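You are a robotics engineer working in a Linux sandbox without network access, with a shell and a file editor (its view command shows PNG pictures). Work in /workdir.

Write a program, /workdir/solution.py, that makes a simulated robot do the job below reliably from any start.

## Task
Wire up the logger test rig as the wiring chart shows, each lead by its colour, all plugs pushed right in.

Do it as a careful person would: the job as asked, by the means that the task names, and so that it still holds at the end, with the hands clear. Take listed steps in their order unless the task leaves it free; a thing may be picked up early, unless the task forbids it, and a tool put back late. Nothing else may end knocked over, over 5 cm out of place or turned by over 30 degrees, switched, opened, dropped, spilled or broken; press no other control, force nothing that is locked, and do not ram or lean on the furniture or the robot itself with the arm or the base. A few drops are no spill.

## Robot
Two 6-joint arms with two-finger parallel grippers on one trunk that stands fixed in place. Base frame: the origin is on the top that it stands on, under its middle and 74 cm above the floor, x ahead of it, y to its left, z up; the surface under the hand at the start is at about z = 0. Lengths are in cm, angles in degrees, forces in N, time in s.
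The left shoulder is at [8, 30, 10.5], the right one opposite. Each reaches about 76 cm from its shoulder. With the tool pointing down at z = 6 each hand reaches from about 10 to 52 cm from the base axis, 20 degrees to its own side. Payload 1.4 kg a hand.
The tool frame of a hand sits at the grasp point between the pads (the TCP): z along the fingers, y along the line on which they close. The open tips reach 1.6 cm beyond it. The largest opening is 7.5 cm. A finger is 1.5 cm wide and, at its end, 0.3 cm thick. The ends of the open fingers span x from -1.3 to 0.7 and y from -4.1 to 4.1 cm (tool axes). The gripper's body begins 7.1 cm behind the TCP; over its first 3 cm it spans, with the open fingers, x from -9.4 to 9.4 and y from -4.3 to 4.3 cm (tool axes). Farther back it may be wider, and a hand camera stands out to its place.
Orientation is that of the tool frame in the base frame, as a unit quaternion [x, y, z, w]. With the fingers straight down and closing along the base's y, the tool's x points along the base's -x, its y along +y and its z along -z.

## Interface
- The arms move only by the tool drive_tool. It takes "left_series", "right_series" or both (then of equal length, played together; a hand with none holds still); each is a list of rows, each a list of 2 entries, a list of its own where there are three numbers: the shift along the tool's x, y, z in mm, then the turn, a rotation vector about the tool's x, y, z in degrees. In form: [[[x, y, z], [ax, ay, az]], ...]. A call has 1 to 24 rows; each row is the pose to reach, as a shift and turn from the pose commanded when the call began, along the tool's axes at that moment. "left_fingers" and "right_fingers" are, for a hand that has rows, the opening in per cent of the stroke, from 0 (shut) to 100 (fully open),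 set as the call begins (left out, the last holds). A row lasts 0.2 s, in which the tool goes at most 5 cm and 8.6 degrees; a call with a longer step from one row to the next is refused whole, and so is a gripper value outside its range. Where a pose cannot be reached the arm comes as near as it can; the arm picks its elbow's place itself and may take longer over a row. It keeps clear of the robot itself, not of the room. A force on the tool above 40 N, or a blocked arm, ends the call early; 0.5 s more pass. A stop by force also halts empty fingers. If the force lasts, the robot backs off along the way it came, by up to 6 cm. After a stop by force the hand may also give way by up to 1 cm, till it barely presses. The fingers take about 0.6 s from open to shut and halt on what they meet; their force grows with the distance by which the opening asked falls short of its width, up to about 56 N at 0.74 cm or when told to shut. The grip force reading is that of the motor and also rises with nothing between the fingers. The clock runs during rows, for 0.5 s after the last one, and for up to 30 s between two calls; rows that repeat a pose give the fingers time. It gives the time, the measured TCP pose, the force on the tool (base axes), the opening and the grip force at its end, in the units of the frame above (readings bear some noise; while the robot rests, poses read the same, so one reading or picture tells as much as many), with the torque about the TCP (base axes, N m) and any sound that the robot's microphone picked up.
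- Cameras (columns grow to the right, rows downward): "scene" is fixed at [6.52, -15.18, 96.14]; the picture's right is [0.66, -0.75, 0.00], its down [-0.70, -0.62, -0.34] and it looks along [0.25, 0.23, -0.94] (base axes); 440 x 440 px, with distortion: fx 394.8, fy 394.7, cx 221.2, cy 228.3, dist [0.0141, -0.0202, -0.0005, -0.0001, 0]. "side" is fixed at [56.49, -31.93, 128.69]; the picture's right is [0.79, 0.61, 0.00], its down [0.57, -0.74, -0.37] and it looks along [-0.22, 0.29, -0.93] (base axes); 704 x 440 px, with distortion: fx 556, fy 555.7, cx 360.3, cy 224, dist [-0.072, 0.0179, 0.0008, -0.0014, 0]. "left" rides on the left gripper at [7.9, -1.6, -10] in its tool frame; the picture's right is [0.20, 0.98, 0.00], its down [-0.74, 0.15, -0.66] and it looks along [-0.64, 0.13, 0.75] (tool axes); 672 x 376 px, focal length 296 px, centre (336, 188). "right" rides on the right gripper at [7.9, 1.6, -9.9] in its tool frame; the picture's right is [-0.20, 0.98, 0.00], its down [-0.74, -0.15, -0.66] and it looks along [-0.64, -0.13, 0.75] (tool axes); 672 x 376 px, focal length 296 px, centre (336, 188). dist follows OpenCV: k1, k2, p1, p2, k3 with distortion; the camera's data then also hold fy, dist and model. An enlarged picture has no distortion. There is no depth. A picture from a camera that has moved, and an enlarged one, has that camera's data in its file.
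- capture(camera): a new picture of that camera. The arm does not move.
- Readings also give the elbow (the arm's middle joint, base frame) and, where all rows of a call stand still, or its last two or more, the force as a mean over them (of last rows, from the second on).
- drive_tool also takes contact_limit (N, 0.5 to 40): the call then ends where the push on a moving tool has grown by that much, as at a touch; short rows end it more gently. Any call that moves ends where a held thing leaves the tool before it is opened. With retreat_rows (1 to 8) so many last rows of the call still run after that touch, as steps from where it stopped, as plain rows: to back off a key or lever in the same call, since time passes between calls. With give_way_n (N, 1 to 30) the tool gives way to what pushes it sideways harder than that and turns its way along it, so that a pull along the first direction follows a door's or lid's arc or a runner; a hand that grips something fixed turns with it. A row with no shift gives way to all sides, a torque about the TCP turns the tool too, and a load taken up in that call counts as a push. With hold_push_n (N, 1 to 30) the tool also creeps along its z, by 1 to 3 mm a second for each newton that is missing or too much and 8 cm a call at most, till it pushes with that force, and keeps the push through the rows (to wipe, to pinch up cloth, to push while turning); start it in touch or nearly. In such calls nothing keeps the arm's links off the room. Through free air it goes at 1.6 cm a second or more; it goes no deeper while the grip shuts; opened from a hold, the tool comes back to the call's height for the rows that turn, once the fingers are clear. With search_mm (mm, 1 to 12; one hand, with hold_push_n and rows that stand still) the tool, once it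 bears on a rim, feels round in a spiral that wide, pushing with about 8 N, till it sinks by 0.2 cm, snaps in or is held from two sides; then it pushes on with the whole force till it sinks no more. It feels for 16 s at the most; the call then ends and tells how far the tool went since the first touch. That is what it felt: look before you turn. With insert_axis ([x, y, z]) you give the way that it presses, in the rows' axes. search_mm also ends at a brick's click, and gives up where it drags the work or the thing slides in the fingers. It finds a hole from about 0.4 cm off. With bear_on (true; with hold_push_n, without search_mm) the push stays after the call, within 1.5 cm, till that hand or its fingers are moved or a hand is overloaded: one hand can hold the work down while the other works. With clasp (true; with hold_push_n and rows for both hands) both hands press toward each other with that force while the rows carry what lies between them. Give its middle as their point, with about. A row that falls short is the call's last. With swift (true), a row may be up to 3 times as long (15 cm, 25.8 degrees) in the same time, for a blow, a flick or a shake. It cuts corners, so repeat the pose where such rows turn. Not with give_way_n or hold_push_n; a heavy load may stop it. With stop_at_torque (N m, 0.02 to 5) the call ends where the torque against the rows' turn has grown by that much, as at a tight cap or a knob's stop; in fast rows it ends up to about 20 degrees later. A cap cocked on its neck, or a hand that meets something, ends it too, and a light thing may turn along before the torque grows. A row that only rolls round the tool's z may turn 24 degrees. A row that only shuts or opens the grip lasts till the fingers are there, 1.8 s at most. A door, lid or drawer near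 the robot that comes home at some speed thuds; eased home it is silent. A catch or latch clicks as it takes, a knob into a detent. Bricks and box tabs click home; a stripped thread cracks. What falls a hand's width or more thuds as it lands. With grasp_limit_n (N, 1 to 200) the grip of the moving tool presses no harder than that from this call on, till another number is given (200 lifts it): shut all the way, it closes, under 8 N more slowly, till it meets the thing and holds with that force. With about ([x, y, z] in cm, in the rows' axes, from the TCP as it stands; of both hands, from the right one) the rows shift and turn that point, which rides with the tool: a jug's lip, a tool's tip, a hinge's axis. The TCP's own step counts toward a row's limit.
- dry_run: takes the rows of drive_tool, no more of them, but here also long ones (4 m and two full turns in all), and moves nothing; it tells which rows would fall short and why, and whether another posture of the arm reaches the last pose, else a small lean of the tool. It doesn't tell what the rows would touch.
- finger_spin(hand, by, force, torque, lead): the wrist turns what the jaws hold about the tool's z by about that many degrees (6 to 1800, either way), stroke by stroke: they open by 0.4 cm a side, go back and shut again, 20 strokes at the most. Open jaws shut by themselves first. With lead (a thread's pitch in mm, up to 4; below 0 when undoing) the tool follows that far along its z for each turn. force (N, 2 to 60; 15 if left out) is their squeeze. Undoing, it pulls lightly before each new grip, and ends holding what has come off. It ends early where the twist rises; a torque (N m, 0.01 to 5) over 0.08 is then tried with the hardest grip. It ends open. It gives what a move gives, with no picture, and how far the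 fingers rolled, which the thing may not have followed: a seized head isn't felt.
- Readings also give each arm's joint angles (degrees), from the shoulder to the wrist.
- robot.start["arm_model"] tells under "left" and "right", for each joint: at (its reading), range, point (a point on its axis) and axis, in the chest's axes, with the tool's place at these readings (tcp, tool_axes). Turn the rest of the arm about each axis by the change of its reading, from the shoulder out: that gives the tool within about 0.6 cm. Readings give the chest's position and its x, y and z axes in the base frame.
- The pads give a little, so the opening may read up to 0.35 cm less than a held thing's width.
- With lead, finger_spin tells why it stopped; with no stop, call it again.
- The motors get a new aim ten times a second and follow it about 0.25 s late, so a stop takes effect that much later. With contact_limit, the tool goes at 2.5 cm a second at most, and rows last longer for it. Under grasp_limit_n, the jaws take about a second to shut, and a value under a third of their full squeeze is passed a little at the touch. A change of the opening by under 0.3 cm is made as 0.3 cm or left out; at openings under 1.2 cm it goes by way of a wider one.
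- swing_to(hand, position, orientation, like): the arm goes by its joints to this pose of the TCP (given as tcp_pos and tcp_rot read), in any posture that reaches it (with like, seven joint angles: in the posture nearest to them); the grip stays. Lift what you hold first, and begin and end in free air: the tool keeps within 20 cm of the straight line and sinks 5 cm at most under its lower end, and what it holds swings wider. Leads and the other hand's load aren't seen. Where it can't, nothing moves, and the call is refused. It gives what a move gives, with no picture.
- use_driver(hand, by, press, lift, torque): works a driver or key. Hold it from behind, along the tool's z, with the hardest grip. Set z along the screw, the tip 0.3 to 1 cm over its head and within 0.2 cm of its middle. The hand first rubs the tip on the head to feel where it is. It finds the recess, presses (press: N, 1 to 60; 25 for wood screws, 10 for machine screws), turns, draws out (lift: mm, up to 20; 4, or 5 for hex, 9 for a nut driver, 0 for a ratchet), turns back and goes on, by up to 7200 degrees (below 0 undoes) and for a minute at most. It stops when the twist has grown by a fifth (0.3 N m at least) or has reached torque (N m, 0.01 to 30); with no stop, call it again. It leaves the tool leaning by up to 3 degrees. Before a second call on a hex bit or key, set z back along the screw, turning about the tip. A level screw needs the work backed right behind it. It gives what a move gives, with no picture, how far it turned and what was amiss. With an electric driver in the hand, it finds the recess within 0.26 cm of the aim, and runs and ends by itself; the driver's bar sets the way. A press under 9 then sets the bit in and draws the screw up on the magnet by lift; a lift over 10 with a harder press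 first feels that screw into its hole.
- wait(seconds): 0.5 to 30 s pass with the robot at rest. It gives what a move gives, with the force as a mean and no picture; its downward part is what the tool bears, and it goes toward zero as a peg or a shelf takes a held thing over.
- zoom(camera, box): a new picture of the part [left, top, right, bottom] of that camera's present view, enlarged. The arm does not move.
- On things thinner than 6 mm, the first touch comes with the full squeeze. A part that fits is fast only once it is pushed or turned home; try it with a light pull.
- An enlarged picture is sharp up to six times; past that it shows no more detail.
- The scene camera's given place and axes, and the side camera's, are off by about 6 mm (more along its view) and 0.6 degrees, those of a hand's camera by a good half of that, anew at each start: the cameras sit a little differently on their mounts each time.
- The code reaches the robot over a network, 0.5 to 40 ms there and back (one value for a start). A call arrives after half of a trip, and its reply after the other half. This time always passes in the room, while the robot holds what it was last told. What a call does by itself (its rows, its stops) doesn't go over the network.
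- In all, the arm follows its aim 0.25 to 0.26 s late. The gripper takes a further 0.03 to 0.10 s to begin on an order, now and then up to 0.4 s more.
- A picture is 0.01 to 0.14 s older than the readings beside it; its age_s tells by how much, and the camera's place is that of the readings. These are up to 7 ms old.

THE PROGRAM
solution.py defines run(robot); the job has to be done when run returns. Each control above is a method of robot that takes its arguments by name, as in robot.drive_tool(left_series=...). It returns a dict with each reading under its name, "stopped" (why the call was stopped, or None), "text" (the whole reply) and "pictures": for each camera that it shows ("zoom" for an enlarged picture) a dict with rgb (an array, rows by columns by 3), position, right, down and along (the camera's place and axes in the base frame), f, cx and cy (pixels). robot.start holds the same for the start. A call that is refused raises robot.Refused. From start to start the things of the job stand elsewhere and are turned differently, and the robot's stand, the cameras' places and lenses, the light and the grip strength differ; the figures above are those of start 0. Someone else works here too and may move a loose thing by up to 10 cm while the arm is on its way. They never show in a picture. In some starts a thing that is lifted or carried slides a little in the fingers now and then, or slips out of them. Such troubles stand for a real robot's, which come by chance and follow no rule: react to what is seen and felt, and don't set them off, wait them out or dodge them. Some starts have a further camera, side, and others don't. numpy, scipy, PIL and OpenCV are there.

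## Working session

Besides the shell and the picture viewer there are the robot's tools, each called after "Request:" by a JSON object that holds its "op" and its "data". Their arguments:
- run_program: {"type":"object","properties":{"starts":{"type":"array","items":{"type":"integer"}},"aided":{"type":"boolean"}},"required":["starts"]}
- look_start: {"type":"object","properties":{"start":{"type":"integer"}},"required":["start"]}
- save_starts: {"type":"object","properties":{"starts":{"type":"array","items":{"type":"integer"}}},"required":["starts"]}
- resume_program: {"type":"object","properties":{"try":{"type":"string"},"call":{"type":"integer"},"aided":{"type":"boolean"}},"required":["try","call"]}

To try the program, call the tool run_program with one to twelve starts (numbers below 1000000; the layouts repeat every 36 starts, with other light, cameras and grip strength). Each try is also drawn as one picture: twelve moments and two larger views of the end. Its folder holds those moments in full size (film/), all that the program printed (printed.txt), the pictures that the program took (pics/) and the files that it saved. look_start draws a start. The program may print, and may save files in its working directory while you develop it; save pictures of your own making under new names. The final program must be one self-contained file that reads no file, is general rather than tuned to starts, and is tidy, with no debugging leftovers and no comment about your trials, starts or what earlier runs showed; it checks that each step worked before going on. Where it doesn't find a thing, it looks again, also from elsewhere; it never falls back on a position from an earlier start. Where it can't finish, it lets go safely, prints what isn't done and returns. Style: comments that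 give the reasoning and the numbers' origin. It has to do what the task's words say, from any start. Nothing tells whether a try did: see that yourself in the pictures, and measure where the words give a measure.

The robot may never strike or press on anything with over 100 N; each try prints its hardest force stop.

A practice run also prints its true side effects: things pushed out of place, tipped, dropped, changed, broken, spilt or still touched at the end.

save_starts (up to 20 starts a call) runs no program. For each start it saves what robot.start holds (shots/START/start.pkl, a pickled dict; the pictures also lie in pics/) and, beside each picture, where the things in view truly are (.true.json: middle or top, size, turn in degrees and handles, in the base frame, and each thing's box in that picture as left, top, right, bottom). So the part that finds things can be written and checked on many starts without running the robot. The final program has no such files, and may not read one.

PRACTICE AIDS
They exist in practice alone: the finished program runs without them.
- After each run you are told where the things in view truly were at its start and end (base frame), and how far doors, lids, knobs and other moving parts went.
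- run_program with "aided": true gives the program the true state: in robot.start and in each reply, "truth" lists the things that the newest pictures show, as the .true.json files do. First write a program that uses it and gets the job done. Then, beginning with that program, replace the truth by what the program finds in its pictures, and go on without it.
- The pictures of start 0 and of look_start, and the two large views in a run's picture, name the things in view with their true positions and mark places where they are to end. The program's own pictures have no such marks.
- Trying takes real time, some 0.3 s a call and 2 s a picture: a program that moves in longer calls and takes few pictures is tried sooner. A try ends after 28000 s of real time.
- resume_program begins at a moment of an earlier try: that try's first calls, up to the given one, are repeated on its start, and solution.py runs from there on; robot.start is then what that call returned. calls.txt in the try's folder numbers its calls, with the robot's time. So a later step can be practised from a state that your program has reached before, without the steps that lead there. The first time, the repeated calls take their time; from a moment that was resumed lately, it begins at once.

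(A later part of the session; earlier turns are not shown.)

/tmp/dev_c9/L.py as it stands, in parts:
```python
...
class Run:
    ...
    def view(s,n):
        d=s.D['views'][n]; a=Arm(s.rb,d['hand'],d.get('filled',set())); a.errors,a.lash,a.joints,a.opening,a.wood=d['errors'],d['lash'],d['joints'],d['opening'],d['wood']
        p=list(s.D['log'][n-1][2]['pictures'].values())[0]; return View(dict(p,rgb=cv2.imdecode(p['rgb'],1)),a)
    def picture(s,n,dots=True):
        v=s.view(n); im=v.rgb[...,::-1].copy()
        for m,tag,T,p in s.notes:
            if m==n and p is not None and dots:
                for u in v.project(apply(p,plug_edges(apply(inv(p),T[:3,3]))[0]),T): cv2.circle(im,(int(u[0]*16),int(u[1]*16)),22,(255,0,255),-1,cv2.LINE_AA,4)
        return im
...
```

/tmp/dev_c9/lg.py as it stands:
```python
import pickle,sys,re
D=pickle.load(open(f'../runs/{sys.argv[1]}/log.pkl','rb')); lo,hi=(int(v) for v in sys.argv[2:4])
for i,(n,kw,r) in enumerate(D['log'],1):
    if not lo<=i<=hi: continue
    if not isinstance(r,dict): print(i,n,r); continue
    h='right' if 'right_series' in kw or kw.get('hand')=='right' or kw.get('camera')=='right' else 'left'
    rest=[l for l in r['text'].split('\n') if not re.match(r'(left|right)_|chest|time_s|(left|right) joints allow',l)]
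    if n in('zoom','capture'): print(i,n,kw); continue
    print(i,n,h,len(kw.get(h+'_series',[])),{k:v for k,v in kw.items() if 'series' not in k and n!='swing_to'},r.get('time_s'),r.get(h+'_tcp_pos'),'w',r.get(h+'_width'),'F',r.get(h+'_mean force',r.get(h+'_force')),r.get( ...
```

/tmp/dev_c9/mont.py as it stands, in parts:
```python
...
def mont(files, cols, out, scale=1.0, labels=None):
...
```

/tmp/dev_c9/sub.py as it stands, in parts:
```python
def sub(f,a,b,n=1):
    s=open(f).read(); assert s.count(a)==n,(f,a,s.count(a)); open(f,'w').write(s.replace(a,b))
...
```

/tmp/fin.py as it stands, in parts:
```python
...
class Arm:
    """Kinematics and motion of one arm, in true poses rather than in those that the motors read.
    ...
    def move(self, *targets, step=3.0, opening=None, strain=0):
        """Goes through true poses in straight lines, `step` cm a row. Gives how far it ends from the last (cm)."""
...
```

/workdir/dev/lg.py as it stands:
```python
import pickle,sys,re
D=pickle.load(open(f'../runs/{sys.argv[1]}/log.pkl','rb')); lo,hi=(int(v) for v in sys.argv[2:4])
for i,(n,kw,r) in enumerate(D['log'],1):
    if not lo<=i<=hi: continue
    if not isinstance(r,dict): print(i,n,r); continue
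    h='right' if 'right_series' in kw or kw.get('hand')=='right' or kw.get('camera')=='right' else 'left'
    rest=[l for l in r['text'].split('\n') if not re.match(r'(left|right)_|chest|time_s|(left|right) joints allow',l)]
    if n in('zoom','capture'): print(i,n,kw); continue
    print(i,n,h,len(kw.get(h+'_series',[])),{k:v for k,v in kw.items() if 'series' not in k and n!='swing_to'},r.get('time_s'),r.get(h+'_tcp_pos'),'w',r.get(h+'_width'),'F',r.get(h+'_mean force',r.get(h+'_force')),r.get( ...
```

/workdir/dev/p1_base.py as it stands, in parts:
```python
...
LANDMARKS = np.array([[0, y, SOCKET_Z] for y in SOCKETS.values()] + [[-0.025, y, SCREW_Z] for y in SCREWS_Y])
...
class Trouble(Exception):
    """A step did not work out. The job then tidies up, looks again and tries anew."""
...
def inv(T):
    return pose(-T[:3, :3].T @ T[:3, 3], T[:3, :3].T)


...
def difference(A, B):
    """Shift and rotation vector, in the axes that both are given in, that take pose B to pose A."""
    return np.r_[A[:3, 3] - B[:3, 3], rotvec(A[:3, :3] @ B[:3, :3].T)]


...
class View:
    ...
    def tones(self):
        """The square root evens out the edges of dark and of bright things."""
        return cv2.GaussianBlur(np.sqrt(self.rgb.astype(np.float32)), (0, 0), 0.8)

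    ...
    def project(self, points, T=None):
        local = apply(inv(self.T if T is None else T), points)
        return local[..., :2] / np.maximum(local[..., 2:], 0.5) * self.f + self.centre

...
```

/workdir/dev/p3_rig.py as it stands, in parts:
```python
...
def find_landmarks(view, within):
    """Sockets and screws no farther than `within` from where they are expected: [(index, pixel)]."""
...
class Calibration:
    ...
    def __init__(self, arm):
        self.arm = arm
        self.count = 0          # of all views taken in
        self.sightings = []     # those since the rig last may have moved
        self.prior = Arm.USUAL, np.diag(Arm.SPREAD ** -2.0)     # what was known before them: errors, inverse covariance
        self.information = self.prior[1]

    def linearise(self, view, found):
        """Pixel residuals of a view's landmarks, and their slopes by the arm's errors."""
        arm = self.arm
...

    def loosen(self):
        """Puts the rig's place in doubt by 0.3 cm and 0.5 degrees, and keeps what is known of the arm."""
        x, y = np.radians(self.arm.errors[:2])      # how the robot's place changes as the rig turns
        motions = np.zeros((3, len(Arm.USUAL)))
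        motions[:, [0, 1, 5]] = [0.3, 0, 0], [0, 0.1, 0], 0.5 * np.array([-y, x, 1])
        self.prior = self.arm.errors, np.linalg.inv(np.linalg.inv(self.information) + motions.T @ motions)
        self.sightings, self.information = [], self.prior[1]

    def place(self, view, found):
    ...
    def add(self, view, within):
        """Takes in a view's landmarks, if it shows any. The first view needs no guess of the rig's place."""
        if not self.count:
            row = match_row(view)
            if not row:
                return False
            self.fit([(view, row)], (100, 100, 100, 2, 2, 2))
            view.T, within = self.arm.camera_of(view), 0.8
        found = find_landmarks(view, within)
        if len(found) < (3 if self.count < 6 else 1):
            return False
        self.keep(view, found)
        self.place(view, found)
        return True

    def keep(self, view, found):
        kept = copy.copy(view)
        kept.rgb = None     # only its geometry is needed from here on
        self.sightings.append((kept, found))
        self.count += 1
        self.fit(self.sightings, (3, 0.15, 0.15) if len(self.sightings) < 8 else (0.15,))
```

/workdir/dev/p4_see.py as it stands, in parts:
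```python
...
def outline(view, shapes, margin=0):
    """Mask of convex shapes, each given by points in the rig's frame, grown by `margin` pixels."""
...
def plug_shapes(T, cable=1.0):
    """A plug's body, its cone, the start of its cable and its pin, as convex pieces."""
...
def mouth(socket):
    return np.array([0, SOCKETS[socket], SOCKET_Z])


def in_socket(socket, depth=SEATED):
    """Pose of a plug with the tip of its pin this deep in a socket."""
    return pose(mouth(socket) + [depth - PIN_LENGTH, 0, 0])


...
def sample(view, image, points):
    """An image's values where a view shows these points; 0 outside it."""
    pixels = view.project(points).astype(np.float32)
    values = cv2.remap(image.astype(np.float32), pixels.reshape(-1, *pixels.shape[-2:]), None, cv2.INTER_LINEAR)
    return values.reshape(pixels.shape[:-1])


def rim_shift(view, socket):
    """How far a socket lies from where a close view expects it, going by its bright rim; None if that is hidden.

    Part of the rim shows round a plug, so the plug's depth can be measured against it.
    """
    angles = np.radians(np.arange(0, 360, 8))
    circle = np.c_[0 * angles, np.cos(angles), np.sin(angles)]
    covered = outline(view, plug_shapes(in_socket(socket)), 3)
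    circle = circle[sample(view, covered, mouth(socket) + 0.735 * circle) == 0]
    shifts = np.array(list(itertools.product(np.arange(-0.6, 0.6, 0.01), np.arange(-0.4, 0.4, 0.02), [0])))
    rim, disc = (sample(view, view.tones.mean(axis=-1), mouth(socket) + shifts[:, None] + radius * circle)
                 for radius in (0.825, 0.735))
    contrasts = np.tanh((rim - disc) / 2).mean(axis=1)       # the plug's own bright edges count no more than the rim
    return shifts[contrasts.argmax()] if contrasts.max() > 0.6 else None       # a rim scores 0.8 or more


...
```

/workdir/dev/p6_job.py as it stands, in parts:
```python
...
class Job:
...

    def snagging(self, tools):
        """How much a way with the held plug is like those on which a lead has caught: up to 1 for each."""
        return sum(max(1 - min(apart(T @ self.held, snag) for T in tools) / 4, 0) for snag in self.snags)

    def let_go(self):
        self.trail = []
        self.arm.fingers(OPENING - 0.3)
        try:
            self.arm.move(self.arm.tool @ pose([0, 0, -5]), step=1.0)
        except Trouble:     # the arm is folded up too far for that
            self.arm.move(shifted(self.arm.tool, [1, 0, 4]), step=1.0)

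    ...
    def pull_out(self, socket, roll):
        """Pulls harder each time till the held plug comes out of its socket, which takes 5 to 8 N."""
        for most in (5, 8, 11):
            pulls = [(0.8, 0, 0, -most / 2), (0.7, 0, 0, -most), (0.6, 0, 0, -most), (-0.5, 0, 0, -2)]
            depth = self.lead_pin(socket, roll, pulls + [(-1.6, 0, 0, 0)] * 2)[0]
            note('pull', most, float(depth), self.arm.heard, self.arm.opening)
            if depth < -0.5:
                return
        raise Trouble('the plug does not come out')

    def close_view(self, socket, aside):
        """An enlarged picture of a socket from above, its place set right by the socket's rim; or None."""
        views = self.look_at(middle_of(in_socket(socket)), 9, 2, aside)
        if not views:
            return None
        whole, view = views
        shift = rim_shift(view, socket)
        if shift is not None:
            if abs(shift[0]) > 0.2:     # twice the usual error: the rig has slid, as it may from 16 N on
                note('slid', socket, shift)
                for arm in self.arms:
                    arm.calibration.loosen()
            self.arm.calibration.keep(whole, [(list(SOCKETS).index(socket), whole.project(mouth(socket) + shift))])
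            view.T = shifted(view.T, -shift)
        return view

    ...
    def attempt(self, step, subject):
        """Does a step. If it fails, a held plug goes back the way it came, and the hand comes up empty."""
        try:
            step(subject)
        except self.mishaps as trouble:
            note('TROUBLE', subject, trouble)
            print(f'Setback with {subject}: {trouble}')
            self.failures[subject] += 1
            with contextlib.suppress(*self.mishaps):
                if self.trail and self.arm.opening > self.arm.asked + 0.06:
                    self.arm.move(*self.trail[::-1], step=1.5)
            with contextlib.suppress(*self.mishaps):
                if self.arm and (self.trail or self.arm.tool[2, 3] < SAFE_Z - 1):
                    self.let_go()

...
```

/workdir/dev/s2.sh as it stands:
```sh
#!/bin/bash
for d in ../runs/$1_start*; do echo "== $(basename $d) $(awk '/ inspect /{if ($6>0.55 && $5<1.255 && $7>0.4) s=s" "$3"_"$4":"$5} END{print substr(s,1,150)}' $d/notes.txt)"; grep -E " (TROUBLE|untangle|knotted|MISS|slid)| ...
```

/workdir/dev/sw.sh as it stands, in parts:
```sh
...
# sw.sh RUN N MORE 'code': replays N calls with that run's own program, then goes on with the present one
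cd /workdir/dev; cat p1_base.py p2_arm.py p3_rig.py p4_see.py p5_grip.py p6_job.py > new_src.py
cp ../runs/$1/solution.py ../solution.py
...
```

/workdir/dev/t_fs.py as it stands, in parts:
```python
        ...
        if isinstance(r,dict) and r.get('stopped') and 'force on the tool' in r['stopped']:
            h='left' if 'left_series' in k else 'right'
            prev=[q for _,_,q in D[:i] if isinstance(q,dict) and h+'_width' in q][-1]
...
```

```bash
cd /workdir/dev; ./s2.sh 046; n=$(grep -n "TROUBLE white" ../runs/046_start227/notes.txt | head -1 | cut -d: -f1); sed -n "$((n-22)),$((n+14))p" ../runs/046_start227/notes.txt | sed -e 's/  */ /g' | cut -c1-150
```

```text
== 046_start224 
== 046_start225 
== 046_start226 
662 TROUBLE red something holds the hand off
== 046_start227  LOGGER_PPS:-0.04 LOGGER_PPS:0.19 LOGGER_PPS:-0.04 LOGGER_PPS:-0.21 LOGGER_PPS:0.27 LOGGER_PPS:-0.18 LOGGER_PPS:0.15 LOGGER_PPS:-0.21 LOGGER_PPS:-0.17
299 TROUBLE white the plug does not come out
509 TROUBLE orange the fingers did not close on the plug alone
535 TROUBLE orange the fingers did not close on the plug alone
540 slid LOGGER RX [-0.57 -0.16 0. ]
551 untangle RECEIVER TX -16 1
1211 round 13
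1276 round 13
== 046_start228 
== 046_start229 
== 046_start230 
== 046_start231 
== 046_start232 
== 046_start233 
605 TROUBLE black a pose was out of reach
731 TROUBLE black a pose was out of reach
745 untangle LOGGER GND -16 1
== 046_start234 
== 046_start235 
234 TROUBLE white the plug is not seen clearly in the fingers
238 push (6, 3, 1, 0) [ 1.1 -0. 0.08] 
243 inspect RECEIVER TX 1.32 0.82 1.00
246 find orange [(1.58, [-4.9, -7.7]), (0.9, [-1.9, -17.2])]
249 find white [(1.57, [-2.6, -19.1]), (0.92, [-6.0, -23.8]), (0.77, [-1.3, -55.4]), (0.64, [-1.2, -49.9])]
261 study white [ -3.44 -20.02 0.58] 47.78 0.02 0.89 1.00
261 way True 0.00 [0. 0. 0.] [-0.49 -0.31 1. ]
261 plan LOGGER PPS right plugging [ 35. 1.8 -15. -16. 2.57] -2 cost 1.91 4.08
265 perch 0.96 0.96 [-0.06 -0.11 0.03 -0.54 -0. -0.4 ]
272 closed 1.12 [0.16 0.07 0.1 ] [-0.4 0.42 0.67 2.37 0.35 0.18]
272 way True 0.08 [0. 0. 0.] [-0.72 0.06 1. ]
278 grip 0.95 [ -0.09 0. -0.16 -11.27 -3.47 5.68]
278 room -0.12 0
288 grip 0.92 [-0. -0.02 -0.01 0.15 -0.1 -0.7 ]
291 tap LOGGER PPS [0.27 0.04 0.08] 0
292 in 0.78 [0.03 0.15]
293 push (9, 11, 14, 14, 10, 8) [0.98 0.04 0.16] 
294 push (9, 13, 16, 16, 12, 8) [1. 0.05 0.16] 
295 push (9, 15, 18, 18, 14, 8) [1.14 0.05 0.17] 
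296 push (6, 3, 1, 0) [0.95 0.1 0.09] 
297 pull 5 0.82 1.09
298 pull 8 0.79 1.09
299 pull 11 0.75 1.05
299 TROUBLE white the plug does not come out
305 inspect LOGGER PPS -0.04 0.58 0.93
308 inspect LOGGER PPS 0.19 0.56 1.00
311 inspect LOGGER PPS -0.04 0.69 0.82
319 push (9, 11, 14, 14, 10, 8) [ 0.44 0.11 -0.03] snap 
320 push (11, 14, 14, 10, 8) [ 0.46 0.13 -0.05] 
321 push (6, 3, 1, 0) [ 0.29 0.22 -0.14] 
326 inspect LOGGER PPS -0.21 0.73 0.99
329 inspect LOGGER PPS 0.27 0.72 0.97
332 inspect LOGGER PPS 0.63 0.42 0.75
340 push (9, 11, 14, 14, 10, 8) [0.25 0.08 0.04] 
341 push (9, 13, 16, 16, 12, 8) [0.25 0.11 0.04] 
342 push (9, 15, 18, 18, 14, 8) [0.27 0.1 0.03] 
343 push (6, 3, 1, 0) [ 0.1 0.09 -0.09] 
348 inspect LOGGER PPS -0.18 0.73 0.99
```

View /workdir/runs/046_start234/film.png

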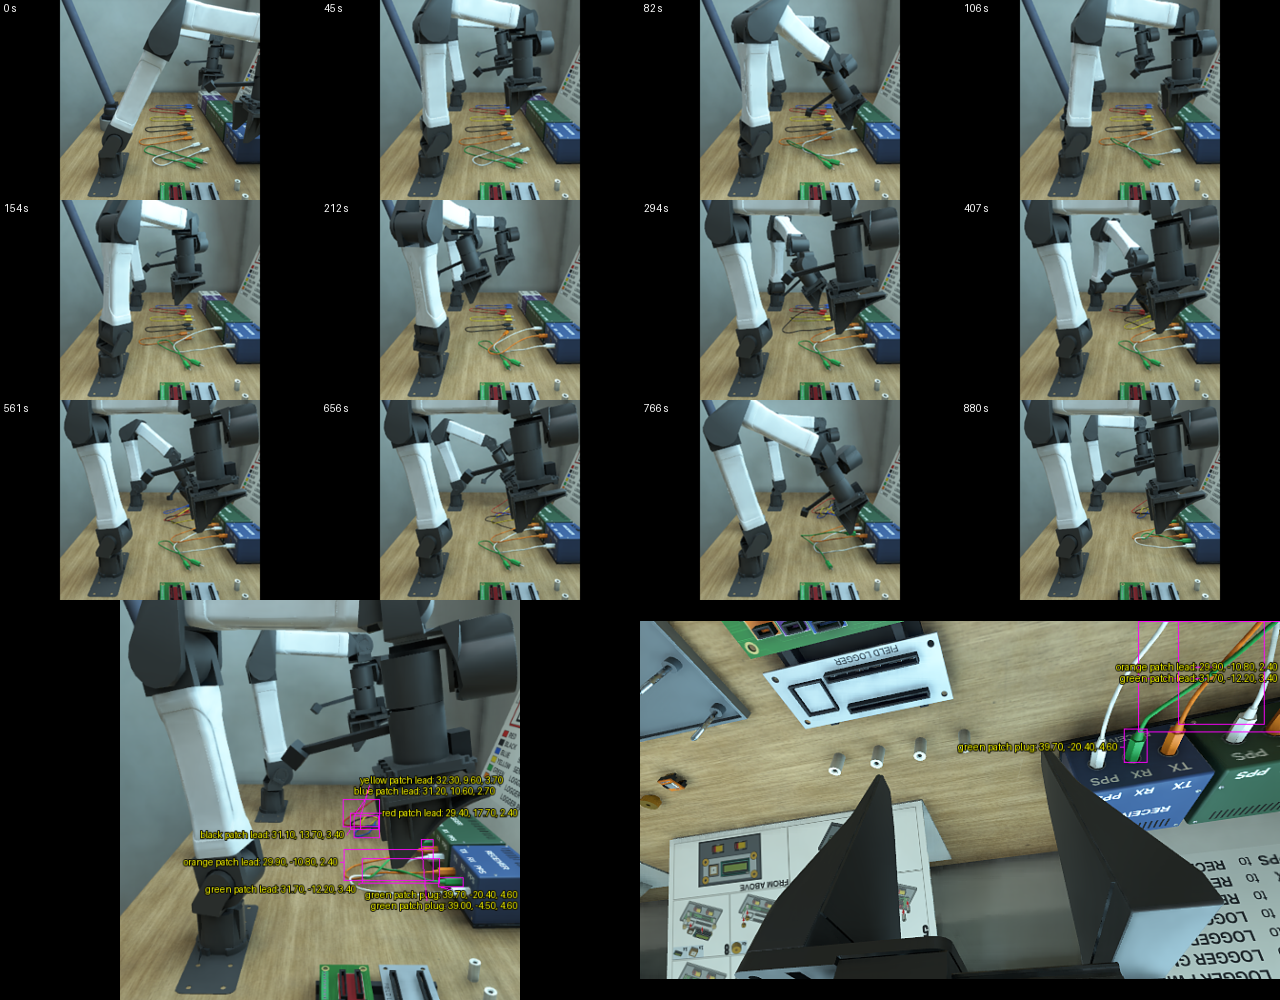

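```bash
cd /workdir/dev; grep -E "LOGGER PPS|slid|round" ../runs/046_start227/notes.txt | sed -e 's/  */ /g' | cut -c1-80 | tail -32 | paste -sd'|' ; python3 L.py 046_start227 3 0.8 305,308,311,326,329,332
```

```text
348 inspect LOGGER PPS -0.18 0.73 0.99|351 inspect LOGGER PPS 0.15 0.74 0.97|354 inspect LOGGER PPS -0.21 0.87 0.86|367 inspect LOGGER PPS -0.17 0.67 0.99|370 inspect LOGGER PPS 0.17 0.73 0.97|373 inspect LOGGER PPS -0.20 0.88 0.86|389 inspect LOGGER PPS -0.22 0.76 0.97|392 inspect LOGGER PPS 0.08 0.74 0.97|395 inspect LOGGER PPS -0.16 0.86 0.87|408 inspect LOGGER PPS -0.14 0.72 0.98|411 inspect LOGGER PPS 0.13 0.73 0.97|414 inspect LOGGER PPS -0.18 0.86 0.87|429 inspect LOGGER PPS -0.13 0.72 0.98|432 inspect LOGGER PPS 0.27 0.73 0.96|435 inspect LOGGER PPS -0.14 0.83 0.87|448 inspect LOGGER PPS -0.12 0.72 0.97|451 inspect LOGGER PPS 0.28 0.72 0.97|454 inspect LOGGER PPS -0.13 0.87 0.87|468 inspect LOGGER PPS -0.10 0.74 0.97|471 inspect LOGGER PPS 0.48 0.68 0.97|474 inspect LOGGER PPS -0.11 0.84 0.87|540 slid LOGGER RX [-0.57 -0.16 0. ]|1190 inspect LOGGER PPS 1.26 0.79 0.97|1193 inspect LOGGER PPS 1.26 0.80 0.97|1196 inspect LOGGER PPS 1.26 0.76 0.98|1211 round 13|1261 inspect LOGGER PPS 1.27 0.79 0.97|1276 round 13|1320 inspect LOGGER PPS 1.27 0.80 0.97|1323 inspect LOGGER PPS 1.26 0.81 0.96|1326 inspect LOGGER PPS 1.26 0.74 0.98|1341 round 14
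```

View /workdir/dev/v/a.png

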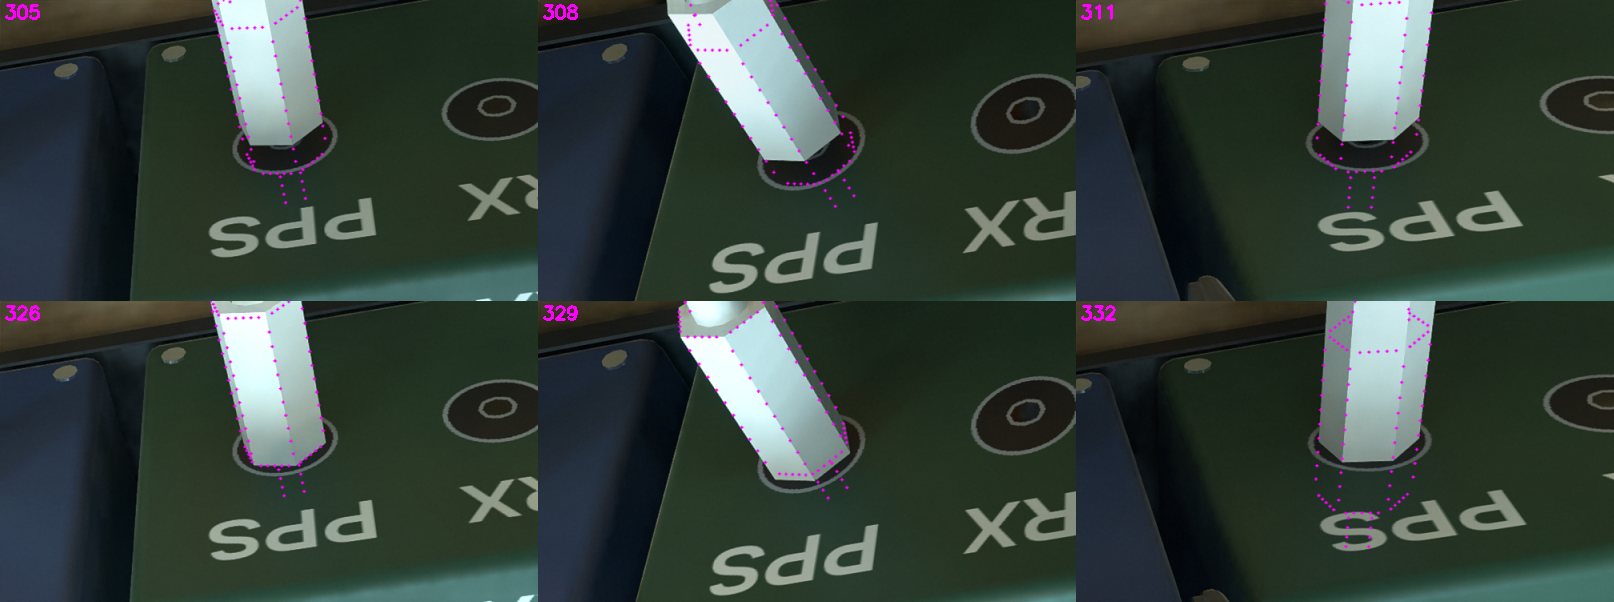

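```bash
cd /workdir/dev; python3 lg.py 046_start227 296 303 | cut -c1-230; cat t_rim.py | head -40; sed -n 1,60p L.py
```

```text
296 drive_tool right 4 {} 319.9 [43.7, -9.28, 6.49] w 1.09 F [1.1, 1.1, 1.3]   
297 drive_tool right 6 {} 321.6 [43.35, -8.97, 6.37] w 1.09 F [7.5, 0.5, -4.3]   
298 drive_tool right 7 {} 323.5 [43.32, -8.97, 6.4] w 1.09 F [7.8, 1.0, -3.8]   
299 drive_tool right 8 {} 325.7 [43.32, -8.98, 6.42] w 1.05 F [7.6, 2.1, -5.0]   
300 drive_tool right 24 {} 328.0 [38.94, -13.93, 9.55] w 0.37 F [0.8, 0.5, 0.1]  stopped in row 9 (right hand): the held thing left the tool; the commanded pose is now the measured one ['stopped in row 9 (right hand): the held thi
301 drive_tool right 3 {'right_fingers': 30.66666666666667, 'grasp_limit_n': 200} 329.4 [38.94, -13.85, 9.59] w 2.28 F [-0.06, -0.01, -0.24]   
302 drive_tool right 7 {} 331.3 [35.9, -14.0, 13.64] w 2.28 F [1.0, -0.1, -0.1]   
303 drive_tool right 7 {'right_fingers': 100.0, 'grasp_limit_n': 200} 333.8 [42.1, -9.55, 13.03] w 7.51 F [-2.2, -1.5, -1.1]   
from L import *
out=[]
for name in sys.argv[1:]:
  for d in sorted(glob.glob('../runs/'+name)):
    R=Run(d.split('/')[-1]); lines={int(l.split()[0]):l.split() for l in open(d+'/notes.txt') if ' inspect ' in l}
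    rows=[]
    for n,tag,T,p in R.notes:
        if tag!='inspect': continue
        l=lines[n]; socket=l[2]+' '+l[3]
        v=R.view(n); v.T=T; sl=rim_shift(v,socket); v.T=shifted(T,-sl)
        plug,e=best_fit([v],[in_socket(socket, SEATED - o) for o in (0, 0.35, 0.7, 1.05)],[0.25, 0.05, 0.005, 20, 0.1, 2.5])
        sh=colour_share(v,COLOUR_OF[socket],plug); dd=plug[0,3]+PIN_LENGTH
        out.append((d,n,socket,float(l[4]),float(l[5]),dd,e,sh,rim_shift.score,sl))
        if e>.55 and sh>.4: rows.append((n,float(l[4]),dd,rim_shift.score,e,*sl[:2]))
    r=np.array(rows); print(d[-12:],len(r),'rel',np.percentile(r[:,2],[0,10,50,90,100]),'score',np.percentile(r[:,3],[0,50]),'edges',np.percentile(r[:,4],[0,10]),'dx',np.percentile(r[:,5],[0,100]),'dy',np.percentile(r[:,6],[0,100]))
pickle.dump(out,open('rim.pkl','wb'))
# dev: loads a run; R.view(n) gives the View of call n
import pickle,sys,time,types,glob
exec(''.join(open(f).read() for f in('p1_base.py','p2_arm.py','p3_rig.py','p4_see.py','p5_grip.py')))
np.set_printoptions(precision=2,suppress=True,linewidth=170)
from mont import mont
class Run:
    def __init__(s,name):
        s.dir=sorted(glob.glob(f'../runs/{name}'))[-1]; s.D=pickle.load(open(s.dir+'/log.pkl','rb')); s.rb=types.SimpleNamespace(start=s.D['start']); s.notes=s.D['notes']; s.calls=sorted(k for k in s.D['views'] if k)
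    def view(s,n):
        d=s.D['views'][n]; a=Arm(s.rb,d['hand'],d.get('filled',set())); a.errors,a.lash,a.joints,a.opening,a.wood=d['errors'],d['lash'],d['joints'],d['opening'],d['wood']
        p=list(s.D['log'][n-1][2]['pictures'].values())[0]; return View(dict(p,rgb=cv2.imdecode(p['rgb'],1)),a)
    def picture(s,n,dots=True):
        v=s.view(n); im=v.rgb[...,::-1].copy()
        for m,tag,T,p in s.notes:
            if m==n and p is not None and dots:
                for u in v.project(apply(p,plug_edges(apply(inv(p),T[:3,3]))[0]),T): cv2.circle(im,(int(u[0]*16),int(u[1]*16)),22,(255,0,255),-1,cv2.LINE_AA,4)
        return im
BGR=dict(red=(0,0,255),black=(0,0,0),blue=(255,0,0),yellow=(0,255,255),green=(0,200,0),orange=(0,128,255),white=(255,255,255),wood=(110,130,140))
def paint(v):
    im=sum(v.shares[c][...,None]*np.array(b) for c,b in BGR.items()); im[v.blind]=im[v.blind]*.5+(100,0,100); return np.clip(im,0,255).astype(np.uint8)
if __name__=='__main__':
    R=Run(sys.argv[1]); a=sys.argv[4]
    if ':' in a: lo,hi=map(int,a.split(':')); N=[n for n in R.calls if lo<=n<=hi]
    elif a[0].isalpha(): N=[n for n,t,_,_ in R.notes if t==a]
    else: N=[min(R.calls,key=lambda c:abs(c-int(x))) for x in a.split(',')]
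    if len(sys.argv)>5: N=N[slice(*[int(x) if x else None for x in sys.argv[5].split(':')])]
    mont([R.picture(n) for n in N],int(sys.argv[2]),'v/a.png',float(sys.argv[3]),N)
```

```bash
cd /workdir/dev; cat sw.sh switch.py; cat > e7.py <<'E'
from sub import sub
sub('p3_rig.py','''    def loosen(self):
        """Puts the rig's place in doubt by 0.3 cm and 0.5 degrees, and keeps what is known of the arm."""
        x, y = np.radians(self.arm.errors[:2])      # how the robot's place changes as the rig turns
        motions = np.zeros((3, len(Arm.USUAL)))
        motions[:, [0, 1, 5]] = [0.3, 0, 0], [0, 0.1, 0], 0.5 * np.array([-y, x, 1])
        self.prior = self.arm.errors, np.linalg.inv(np.linalg.inv(self.information) + motions.T @ motions)
        self.sightings, self.information = [], self.prior[1]
''','''    def loosen(self, by):
        """Puts the rig's place in doubt by so many cm, and keeps what is known of the arm.

        The rig may have slid or turned; its far end moves 1 cm as it turns by 1.8 degrees.
        """
        x, y = np.radians(self.arm.errors[:2])      # how the robot's place changes as the rig turns
        motions = np.zeros((3, len(Arm.USUAL)))
        motions[:, [0, 1, 5]] = by * np.array([[1, 0, 0], [0, 1 / 3, 0], 1.8 * np.array([-y, x, 1])])
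        self.prior = self.arm.errors, np.linalg.inv(np.linalg.inv(self.information) + motions.T @ motions)
        self.sightings, self.information, self.doubt = [], self.prior[1], by
''')
sub('p3_rig.py',"""        self.information = self.prior[1]

    def linearise""","""        self.information = self.prior[1]
        self.doubt = 0          # how much farther than usual the landmarks are sought

    def linearise""")
sub('p3_rig.py',"""        found = find_landmarks(view, within)
        if len(found) < (3 if self.count < 6 else 1):
            return False
        self.keep(view, found)
""","""        found = find_landmarks(view, min(within + self.doubt, 2.2))       # short of the next socket
        if len(found) < (3 if self.count < 6 else 1):
            return False
        self.doubt /= 2
        self.keep(view, found)
""")
sub('p4_see.py',"np.arange(-0.6, 0.6, 0.01), np.arange(-0.4, 0.4, 0.02), [0]","np.arange(-2, 2, 0.01), np.arange(-0.6, 0.6, 0.02), [0]")
sub('p6_job.py',"arm.calibration.loosen()","arm.calibration.loosen(1.5 * abs(shift[0]))")
sub('p6_job.py',"""            if depth < -0.5:
                return
        raise Trouble('the plug does not come out')
""","""            if depth < -0.5:
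                return
        self.let_go()       # any more would drag the rig along
        raise Trouble('the plug does not come out')
""")
sub('p6_job.py','''    def snagging(self, tools):''','''    def retrace(self, poses):
        """Takes the held plug back along its trail, as long as nothing holds it back with over 5 N."""
        for T in poses[::-1]:
            if self.arm.move(T, step=1.5) > 3.5:
                return

    def snagging(self, tools):''')
sub('p6_job.py',"                    self.arm.move(*self.trail[::-1], step=1.5)\n","                    self.retrace(self.trail)\n")
E
python3 e7.py; cat > t_rim2.py <<'E'
from L import *
def narrow(view,socket):
    angles = np.radians(np.arange(0, 360, 8)); circle = np.c_[0 * angles, np.cos(angles), np.sin(angles)]
    covered = outline(view, plug_shapes(in_socket(socket)), 3); circle = circle[sample(view, covered, mouth(socket) + 0.735 * circle) == 0]
    shifts = np.array(list(itertools.product(np.arange(-2, 2, 0.01), np.arange(-0.6, 0.6, 0.02), [0])))
    rim, disc = (sample(view, view.tones.mean(axis=-1), mouth(socket) + shifts[:, None] + radius * circle) for radius in (0.825, 0.735))
    c = np.tanh((rim - disc) / 2).mean(axis=1); b=shifts[c.argmax()]
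    return b,c.max(),c[np.linalg.norm(shifts-b,axis=1)>0.4].max()
for d in sorted(glob.glob('../runs/046_start*')):
    R=Run(d.split('/')[-1]); lines={int(l.split()[0]):l.split() for l in open(d+'/notes.txt') if ' inspect ' in l}; rows=[]; t=time.time()
    for n,tag,T,p in R.notes:
        if tag!='inspect': continue
        l=lines[n]; v=R.view(n); v.T=T; b,s,s2=narrow(v,l[2]+' '+l[3]); rows.append((n,*b[:2],s,s2))
    r=np.array(rows); print(d[-3:],len(r),'best',r[:,3].min().round(2),'rival',np.percentile(r[:,4],[50,100]),'%.2fs'%((time.time()-t)/len(r)),[(int(x[0]),x[1].round(2).item(),x[3].round(2).item()) for x in r if abs(x[1])>0.05][:8])
E
python3 t_rim2.py
```

```text
#!/bin/bash
# sw.sh RUN N MORE 'code': replays N calls with that run's own program, then goes on with the present one
cd /workdir/dev; cat p1_base.py p2_arm.py p3_rig.py p4_see.py p5_grip.py p6_job.py > new_src.py
cp ../runs/$1/solution.py ../solution.py
printf '\nRUN,N,MORE,CODE="%s",%s,%s,"""%s"""\n' "$1" "$2" "$3" "${4:-pass}" >> ../solution.py; cat switch.py >> ../solution.py
class _Switch(BaseException): pass
_old=_run
def _run(robot):
    import gc
    try: _old(robot)
    except _Switch as e:
        robot.log[N:]=[]
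        job=[o for o in gc.get_objects() if type(o).__name__=='Job'][0]
        exec(open('/workdir/dev/new_src.py').read(),globals()); globals()['_vinit']=View.__init__; View.__init__=_v
        job.__class__=Job; job.mishaps=(Trouble,robot.Refused); job.failures=collections.Counter(); job.pushes=collections.Counter()
        for k in('snags','doubted'): job.__dict__.setdefault(k,[])
        job.tried=[(s,p,Grip(*g)) for s,p,g in job.tried]
        for a in job.arms:
            a.__class__=Arm; a.limits[2,0]=18; c=a.calibration; c.__class__=Calibration; a.__dict__.setdefault('margin',0); a.asked=a.opening
            if not hasattr(c,'count'): c.count=len(c.sightings); c.prior=Arm.USUAL,np.diag(Arm.SPREAD**-2.0); c.fit(c.sightings,(.15,))
        note('SWITCH'); exec(CODE); job.survey=lambda:None; globals()['Job']=lambda r:job; run(robot)
_run2=run
def run(robot):
    import pickle
    D=pickle.load(open('/workdir/runs/%s/log.pkl'%RUN,'rb'))
    class Fake:
        start,Refused,n,switched=D['start'],robot.Refused,0,False
        def __getattr__(s,name):
            def call(**kw):
                if Fake.n==N and not Fake.switched: Fake.switched=True; raise _Switch()
                Fake.n+=1
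                if Fake.n>N:
                    if Fake.n>N+MORE: raise SystemError('enough')
                    return getattr(robot,name)(**kw)
                nm,k,r=D['log'][Fake.n-1]
                assert nm==name,('mismatch',Fake.n,nm,name)
                if isinstance(r,str): raise robot.Refused(r)
                return dict(r,pictures={c:dict(p,rgb=cv2.imdecode(p['rgb'],1)) for c,p in r['pictures'].items()})
            return call
    _run2(Fake())
224 28 best 0.93 rival [0.32 0.44] 0.06s []
225 28 best 0.98 rival [0.28 0.43] 0.06s []
226 28 best 0.95 rival [0.28 0.43] 0.06s []
227 104 best 0.84 rival [0.3  0.48] 0.06s [(305, -1.58, 0.97), (308, -1.28, 0.97), (311, -1.55, 0.96), (326, -1.55, 0.97), (329, -0.94, 0.94), (332, -1.59, 0.94), (348, -1.53, 0.96), (351, -1.07, 0.93)]
228 28 best 0.94 rival [0.33 0.44] 0.06s []
229 30 best 0.92 rival [0.31 0.43] 0.06s []
230 29 best 0.91 rival [0.29 0.4 ] 0.06s [(618, 1.28, 0.91)]
231 30 best 0.95 rival [0.26 0.39] 0.06s []
232 28 best 0.97 rival [0.32 0.43] 0.06s []
233 32 best 0.95 rival [0.32 0.41] 0.07s []
234 28 best 0.95 rival [0.31 0.42] 0.06s []
235 28 best 0.93 rival [0.29 0.42] 0.07s []
```

```bash
cd /workdir/dev; grep -E "^(60[0-9]|61[0-9]|62[0-9]) " ../runs/046_start230/notes.txt | sed -e 's/  */ /g' | cut -c1-120; python3 lg.py 046_start230 613 622 | cut -c1-140; python3 L.py 046_start230 2 1 617,618,620,621
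```

```text
602 grip 0.87 [-0.02 0. 0. -0.31 -0.01 -0.11]
608 tap LOGGER SDA [0.35 0.12 0.03] [ 0.11 0.44 -0.41 0.21 0.33 -0.02]
609 in 0.95 [0.23 0.09]
610 push (9, 11, 14, 14, 10, 8) [1.15 0.27 0.12] 
611 push (9, 13, 16, 16, 12, 8) [1.53 0.29 0.14] snap 
612 push (11, 14, 14, 10, 8) [1.52 0.28 0.14] 
613 push (6, 3, 1, 0) [1.29 0.07 0.05] 
618 inspect LOGGER SDA -0.13 0.31 0.48
621 inspect LOGGER SDA 1.31 0.86 1.00
625 find white [(1.5, [-7.2, -16.8]), (1.46, [-6.9, -20.8]), (0.86, [1.1, -51.3]), (0.72, [8.0, -45.9])]
613 drive_tool left 4 {} 663.0 [42.99, -0.83, 6.89] w 1.09 F [-0.9, 0.6, -0.1]   
614 drive_tool left 3 {'left_fingers': 30.66666666666667, 'grasp_limit_n': 200} 664.4 [42.99, -0.84, 6.9] w 2.28 F [0.13, -0.21, 0.0]   
615 drive_tool left 6 {} 666.1 [39.92, -1.11, 10.63] w 2.28 F [-0.2, -0.1, -0.3]   
616 drive_tool left 6 {'left_fingers': 100.0, 'grasp_limit_n': 200} 667.8 [42.19, -0.82, 13.49] w 7.51 F [-3.9, 3.4, -2.5]   
617 capture {'camera': 'left'}
618 zoom {'camera': 'left', 'box': [278, 62, 411, 136]}
619 drive_tool left 4 {'left_fingers': 100.0, 'grasp_limit_n': 200} 669.4 [42.26, 6.4, 12.88] w 7.51 F [1.8, -1.5, 0.9]   
620 capture {'camera': 'left'}
621 zoom {'camera': 'left', 'box': [162, 57, 291, 129]}
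622 drive_tool left 13 {} 672.8 [28.41, 36.08, 17.65] w 7.51 F [1.2, 0.6, 0.4]   
```

View /workdir/dev/v/a.png

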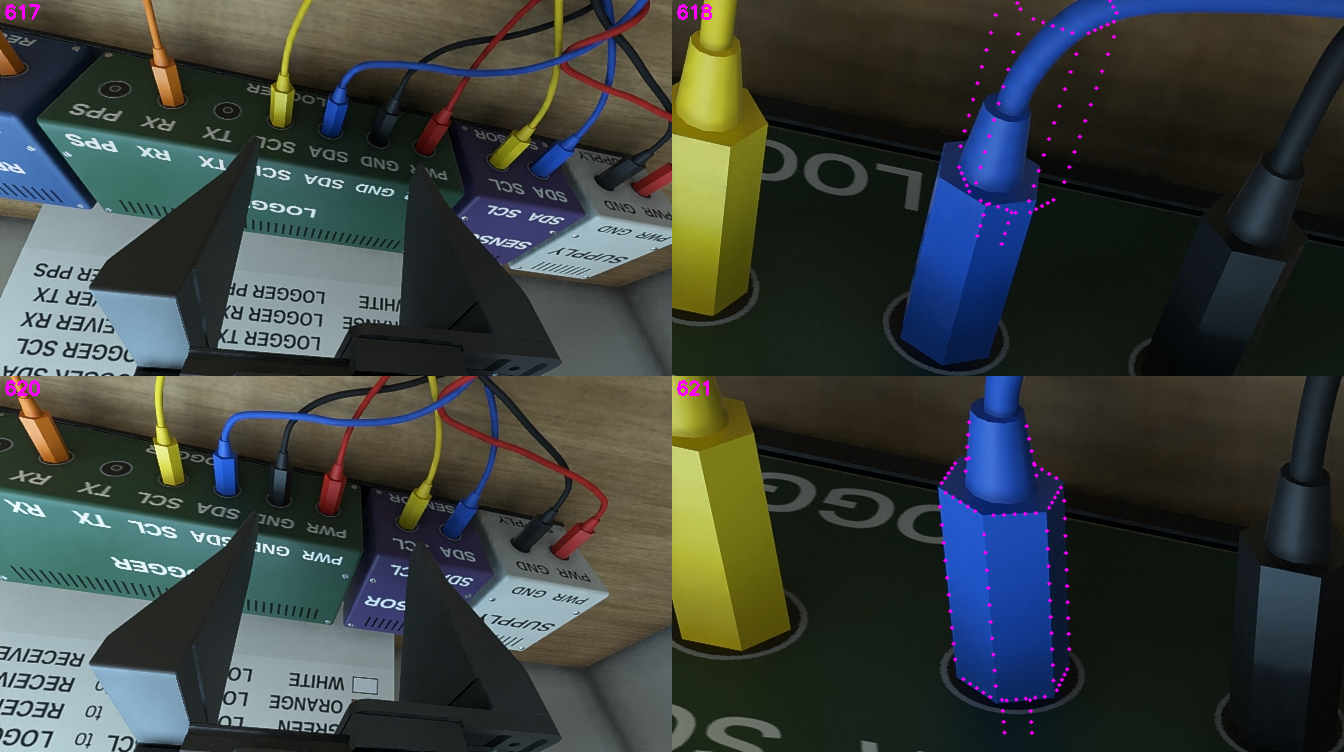

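```bash
cd /workdir/dev; cat > t_618.py <<'E'
from L import *
R=Run('046_start230')
for n in range(615,622):
    nm,kw,r=R.D['log'][n-1]; print(n,nm,r.get('time_s'),r.get('left_tcp_pos'),r.get('left_joint angles'),[(k,p.get('age_s'),np.round(p['position'],2)) for k,p in r['pictures'].items()])
for n in (617,620):
    v=R.view(n); print(n,'errors',v.arm.errors[:6],v.lash)
    for w in (1.0,2.0):
        f=find_landmarks(v,w); print(w,[(i,(p-v.project(LANDMARKS[i])).round(1).tolist()) for i,p in f])
for n,tag,T,p in R.notes:
    if n in(618,621): print(n,difference(T,R.view(n).T), R.view(n).arm.errors[:6], R.view(n).lash)
E
python3 t_618.py
```

```text
615 drive_tool 666.1 [39.92, -1.11, 10.63] [46.4, 22.1, 0.0, 85.7, 42.8, 110.0, 38.8] []
616 drive_tool 667.8 [42.19, -0.82, 13.49] [38.9, 46.8, 0.0, 35.6, 82.8, 94.6, 36.6] []
617 capture None None None [('left', 0.042, array([31.95, -1.32, 21.17]))]
618 zoom None None None [('zoom', 0.026, array([31.96, -1.33, 21.19]))]
619 drive_tool 669.4 [42.26, 6.4, 12.88] [30.9, 37.9, 0.0, 52.2, 79.6, 91.7, 28.9] []
620 capture None None None [('left', 0.02, array([32.73,  5.63, 21.33]))]
621 zoom None None None [('zoom', 0.031, array([32.73,  5.63, 21.32]))]
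617 errors [-44.06   1.58  -0.44   0.23  -1.6    2.07] 0.16
1.0 []
2.0 [(15, [-10.2, 11.6]), (16, [13.3, 16.8])]
620 errors [-44.06   1.58  -0.44   0.23  -1.6    2.07] 0.16
1.0 [(8, [-3.4, 0.1]), (15, [-1.8, 0.3]), (16, [-1.8, 0.2])]
2.0 [(8, [-3.4, 0.1]), (15, [-1.8, 0.3]), (16, [22.9, 5.3])]
618 [ 0. -0.  0. -0.  0.  0.] [-44.06   1.58  -0.44   0.23  -1.6    2.07] 0.16
621 [-0.02  0.02 -0.04  0.14  0.12  0.01] [-44.07   1.58  -0.44   0.24  -1.58   2.08] 0.04485131323928376
```

```bash
cd /workdir/dev; cat > t_618.py <<'E'
from L import *
R=Run('046_start230')
def show(n):
    v=R.view(n); a=v.arm; T=a.tool
    k=max(i for i in range(n) if R.D['log'][i][0]=='drive_tool'); r=R.D['log'][k][2]
    print(n,a.name,a.joints,'tool',T[:3,3],'tilt %.1f'%np.degrees(np.arcsin(T[0,2])),'F',r[a.name+'_force'],r[a.name+'_ft_torque'])
for n,tag,T,p in R.notes:
    if tag=='inspect': show(n)
E
python3 t_618.py | cut -c1-170
```

```text
80 right [14.31 26.31 70.79 77.91 89.51 18.17] tool [ -3.57 -16.04  12.67] tilt 4.5 F [-1.7, -0.3, -0.5] [0.02, 0.0, -0.05]
131 right [25.9  37.57 52.99 85.13 90.   29.42] tool [-3.52 -6.88 12.72] tilt 4.1 F [-2.9, -1.8, -1.4] [-0.01, -0.04, -0.03]
184 left [34.69 43.73 42.3  83.79 92.13 32.48] tool [-3.61  6.89 12.29] tilt 8.1 F [-3.8, 2.0, -1.8] [-0.03, -0.06, 0.06]
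239 left [18.96 30.75 63.64 78.37 89.53 16.7 ] tool [-3.53 19.55 12.7 ] tilt 4.6 F [-2.7, 1.2, -1.1] [-0.04, -0.01, 0.02]
294 left [ 6.23 26.5  70.19 76.09 88.82  4.  ] tool [-3.45 28.6  12.71] tilt 4.5 F [-3.9, 0.0, -2.1] [0.0, -0.03, 0.02]
348 left [30.95 37.81 51.71 79.9  91.83 28.81] tool [-3.4  10.2  12.67] tilt 8.4 F [-2.7, 1.5, -1.7] [0.01, -0.04, 0.01]
406 left [11.18 27.37 68.66 76.8  89.19  8.92] tool [-3.55 25.24 12.78] tilt 4.4 F [-1.8, -0.6, -0.6] [-0.02, -0.03, -0.01]
460 left [23.42 34.2  57.89 80.58 89.83 21.29] tool [-3.45 16.08 12.75] tilt 4.6 F [-2.7, 0.5, -0.3] [0.01, -0.06, 0.04]
517 right [35.4  42.01 44.79 82.89 95.1  38.09] tool [-3.58  0.15 12.67] tilt 11.9 F [-2.2, -1.7, -1.6] [-0.02, -0.01, 0.03]
618 left [38.86 46.79 35.57 82.77 94.59 36.58] tool [-3.08  3.09 12.75] tilt 13.3 F [-3.9, 3.4, -2.5] [-0.07, -0.06, 0.03]
621 left [30.88 37.91 52.2  79.6  91.7  28.9 ] tool [-3.37 10.29 12.38] tilt 8.0 F [1.8, -1.5, 0.9] [0.06, 0.01, 0.01]
676 right [21.91 32.44 61.01 81.81 89.9  25.6 ] tool [ -3.54 -10.23  12.76] tilt 4.5 F [0.5, 0.9, 0.5] [-0.04, -0.02, 0.01]
729 right [ 4.64 23.41 74.99 76.88 88.99  8.11] tool [ -3.44 -22.77  12.62] tilt 4.3 F [-1.7, 0.2, -1.6] [0.04, -0.05, 0.01]
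781 right [ 9.56 24.69 72.99 77.5  89.42 13.11] tool [ -3.46 -19.44  12.69] tilt 4.4 F [-2.1, 0.3, -1.1] [0.01, 0.0, -0.06]
839 right [30.59 38.85 50.3  82.88 92.53 34.28] tool [-3.44 -3.34 12.68] tilt 8.4 F [-2.6, -1.7, 0.3] [-0.01, -0.06, -0.01]
843 left [ 7.   25.99 70.67 75.58 88.49  4.17] tool [-3.49 28.24 12.78] tilt 4.8 F [-1.8, 0.9, -0.5] [-0.02, -0.04, 0.02]
846 left [11.69 27.   69.39 75.89 88.61  9.18] tool [-3.52 24.88 12.66] tilt 4.8 F [-1.6, 0.9, 0.2] [-0.02, -0.02, -0.04]
849 left [19.6  31.19 63.17 78.29 89.01 16.8 ] tool [-3.48 19.05 12.57] tilt 4.4 F [-2.5, 0.9, -0.8] [-0.04, -0.01, -0.04]
852 left [23.89 34.3  57.99 80.38 89.53 21.09] tool [-3.51 15.83 12.65] tilt 4.5 F [-2.3, 2.6, -1.0] [-0.05, -0.01, -0.02]
855 left [31.28 37.74 51.79 79.57 91.32 28.3 ] tool [-3.42  9.99 12.68] tilt 8.4 F [-2.2, 1.4, -1.6] [-0.01, -0.02, 0.01]
858 left [34.92 44.18 40.79 83.7  91.88 32.1 ] tool [-3.17  6.65 12.59] tilt 8.9 F [-1.7, 1.3, -1.7] [-0.07, -0.05, -0.04]
861 left [39.31 48.3  33.26 82.65 94.69 36.43] tool [-2.61  2.56 12.55] tilt 14.0 F [-1.3, 1.3, -1.1] [-0.08, -0.11, 0.0]
865 right [35.24 40.2  48.11 80.91 95.3  38.2 ] tool [-3.68 -0.13 12.56] tilt 12.2 F [-2.9, -1.0, -1.4] [0.05, 0.01, 0.0]
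868 right [30.54 39.97 50.08 83.4  92.55 33.88] tool [-3.53 -3.44 11.99] tilt 7.2 F [1.9, 1.7, 0.4] [0.0, -0.01, 0.01]
871 right [25.99 38.4  52.86 85.17 90.2  29.69] tool [-3.51 -6.84 12.12] tilt 3.4 F [2.7, 2.2, 1.5] [-0.04, -0.02, -0.02]
874 right [22.04 33.37 61.09 81.63 90.07 25.85] tool [ -3.5  -10.15  12.12] tilt 3.6 F [2.6, 2.2, 1.2] [-0.04, 0.03, -0.02]
877 right [14.36 27.6  69.99 78.26 89.49 17.91] tool [ -3.45 -15.97  12.14] tilt 3.6 F [0.3, 0.2, -0.1] [0.02, -0.01, -0.03]
880 right [ 9.69 25.25 72.71 77.58 89.39 13.22] tool [ -3.41 -19.34  12.47] tilt 3.9 F [3.4, 1.2, 0.4] [-0.05, 0.04, -0.01]
883 right [ 4.69 23.67 74.9  76.73 89.23  8.4 ] tool [ -3.36 -22.79  12.51] tilt 4.1 F [2.4, 0.0, 0.8] [-0.02, 0.02, 0.0]
```

```bash
cd /workdir/dev; cat > t_618.py <<'E'
from L import *
R=Run('046_start230')
for n in (616,859):
    nm,kw,r=R.D['log'][n-1]; print(n,np.round(kw['left_series'],1).tolist()); print(r['text'][:330].replace('\n',' | '))
for n in (857,860,617):
    v=R.view(n); print(n,[(i,(p-v.project(LANDMARKS[i])).round(1).tolist()) for i,p in find_landmarks(v,2)], v.arm.limits[:, :].round().tolist() if n==617 else '')
mont([R.picture(n) for n in (617,860,857,861)],2,'v/a.png',1,[617,860,857,861])
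E
python3 t_618.py
```

```text
616 [[[-15.6, -0.7, -19.3], [0.4, 0.7, -0.1]], [[-15.1, 0.5, -10.8], [-0.2, 6.7, 0.0]], [[-18.0, 1.7, -7.7], [-0.4, 12.1, -0.2]], [[-20.7, 3.0, -4.7], [-0.6, 17.4, -0.3]], [[-23.2, 4.5, -1.6], [-0.8, 22.8, -0.5]], [[-23.2, 4.5, -1.6], [-0.8, 22.8, -0.5]]]
time_s: 667.8 | left_tcp_pos: [42.19, -0.82, 13.49] | left_tcp_rot: [0.015, 0.991, -0.048, 0.126] | left_force: [-3.9, 3.4, -2.5] | left_ft_torque: [-0.07, -0.06, 0.03] | left_width: 7.51 | left_gripper_force: 0.2 | left_joint angles: [38.9, 46.8, 0.0, 35.6, 82.8, 94.6, 36.6] | left_elbow: [22.5, 16.71, 28.6] | right_tcp_pos: [27.11, -35.73, 17.2
859 [[[0.2, -17.0, 0.6], [0.0, -1.9, -0.1]], [[0.9, -34.6, 0.8], [0.2, -3.8, -0.0]], [[0.9, -34.6, 0.8], [0.2, -3.8, -0.0]]]
time_s: 908.4 | left_tcp_pos: [42.53, -1.54, 13.34] | left_tcp_rot: [0.019, 0.99, -0.052, 0.133] | left_force: [-1.3, 1.3, -1.1] | left_ft_torque: [-0.08, -0.11, 0.0] | left_width: 7.51 | left_gripper_force: 0.1 | left_joint angles: [39.3, 48.3, 0.0, 33.3, 82.7, 94.7, 36.4] | left_elbow: [22.8, 16.2, 28.12] | right_tcp_pos: [27.24, -35.78, 17.35]
857 [(15, [-1.1, 0.6]), (16, [22.9, 5.5])] 
860 [(15, [-0.5, 1.6]), (16, [23.6, 7.1])] 
617 [(15, [-10.2, 11.6]), (16, [13.3, 16.8])] [[-147.0, 172.0], [-87.0, 117.0], [18.0, 174.0], [-87.0, 87.0], [3.0, 177.0], [-117.0, 117.0]]
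```

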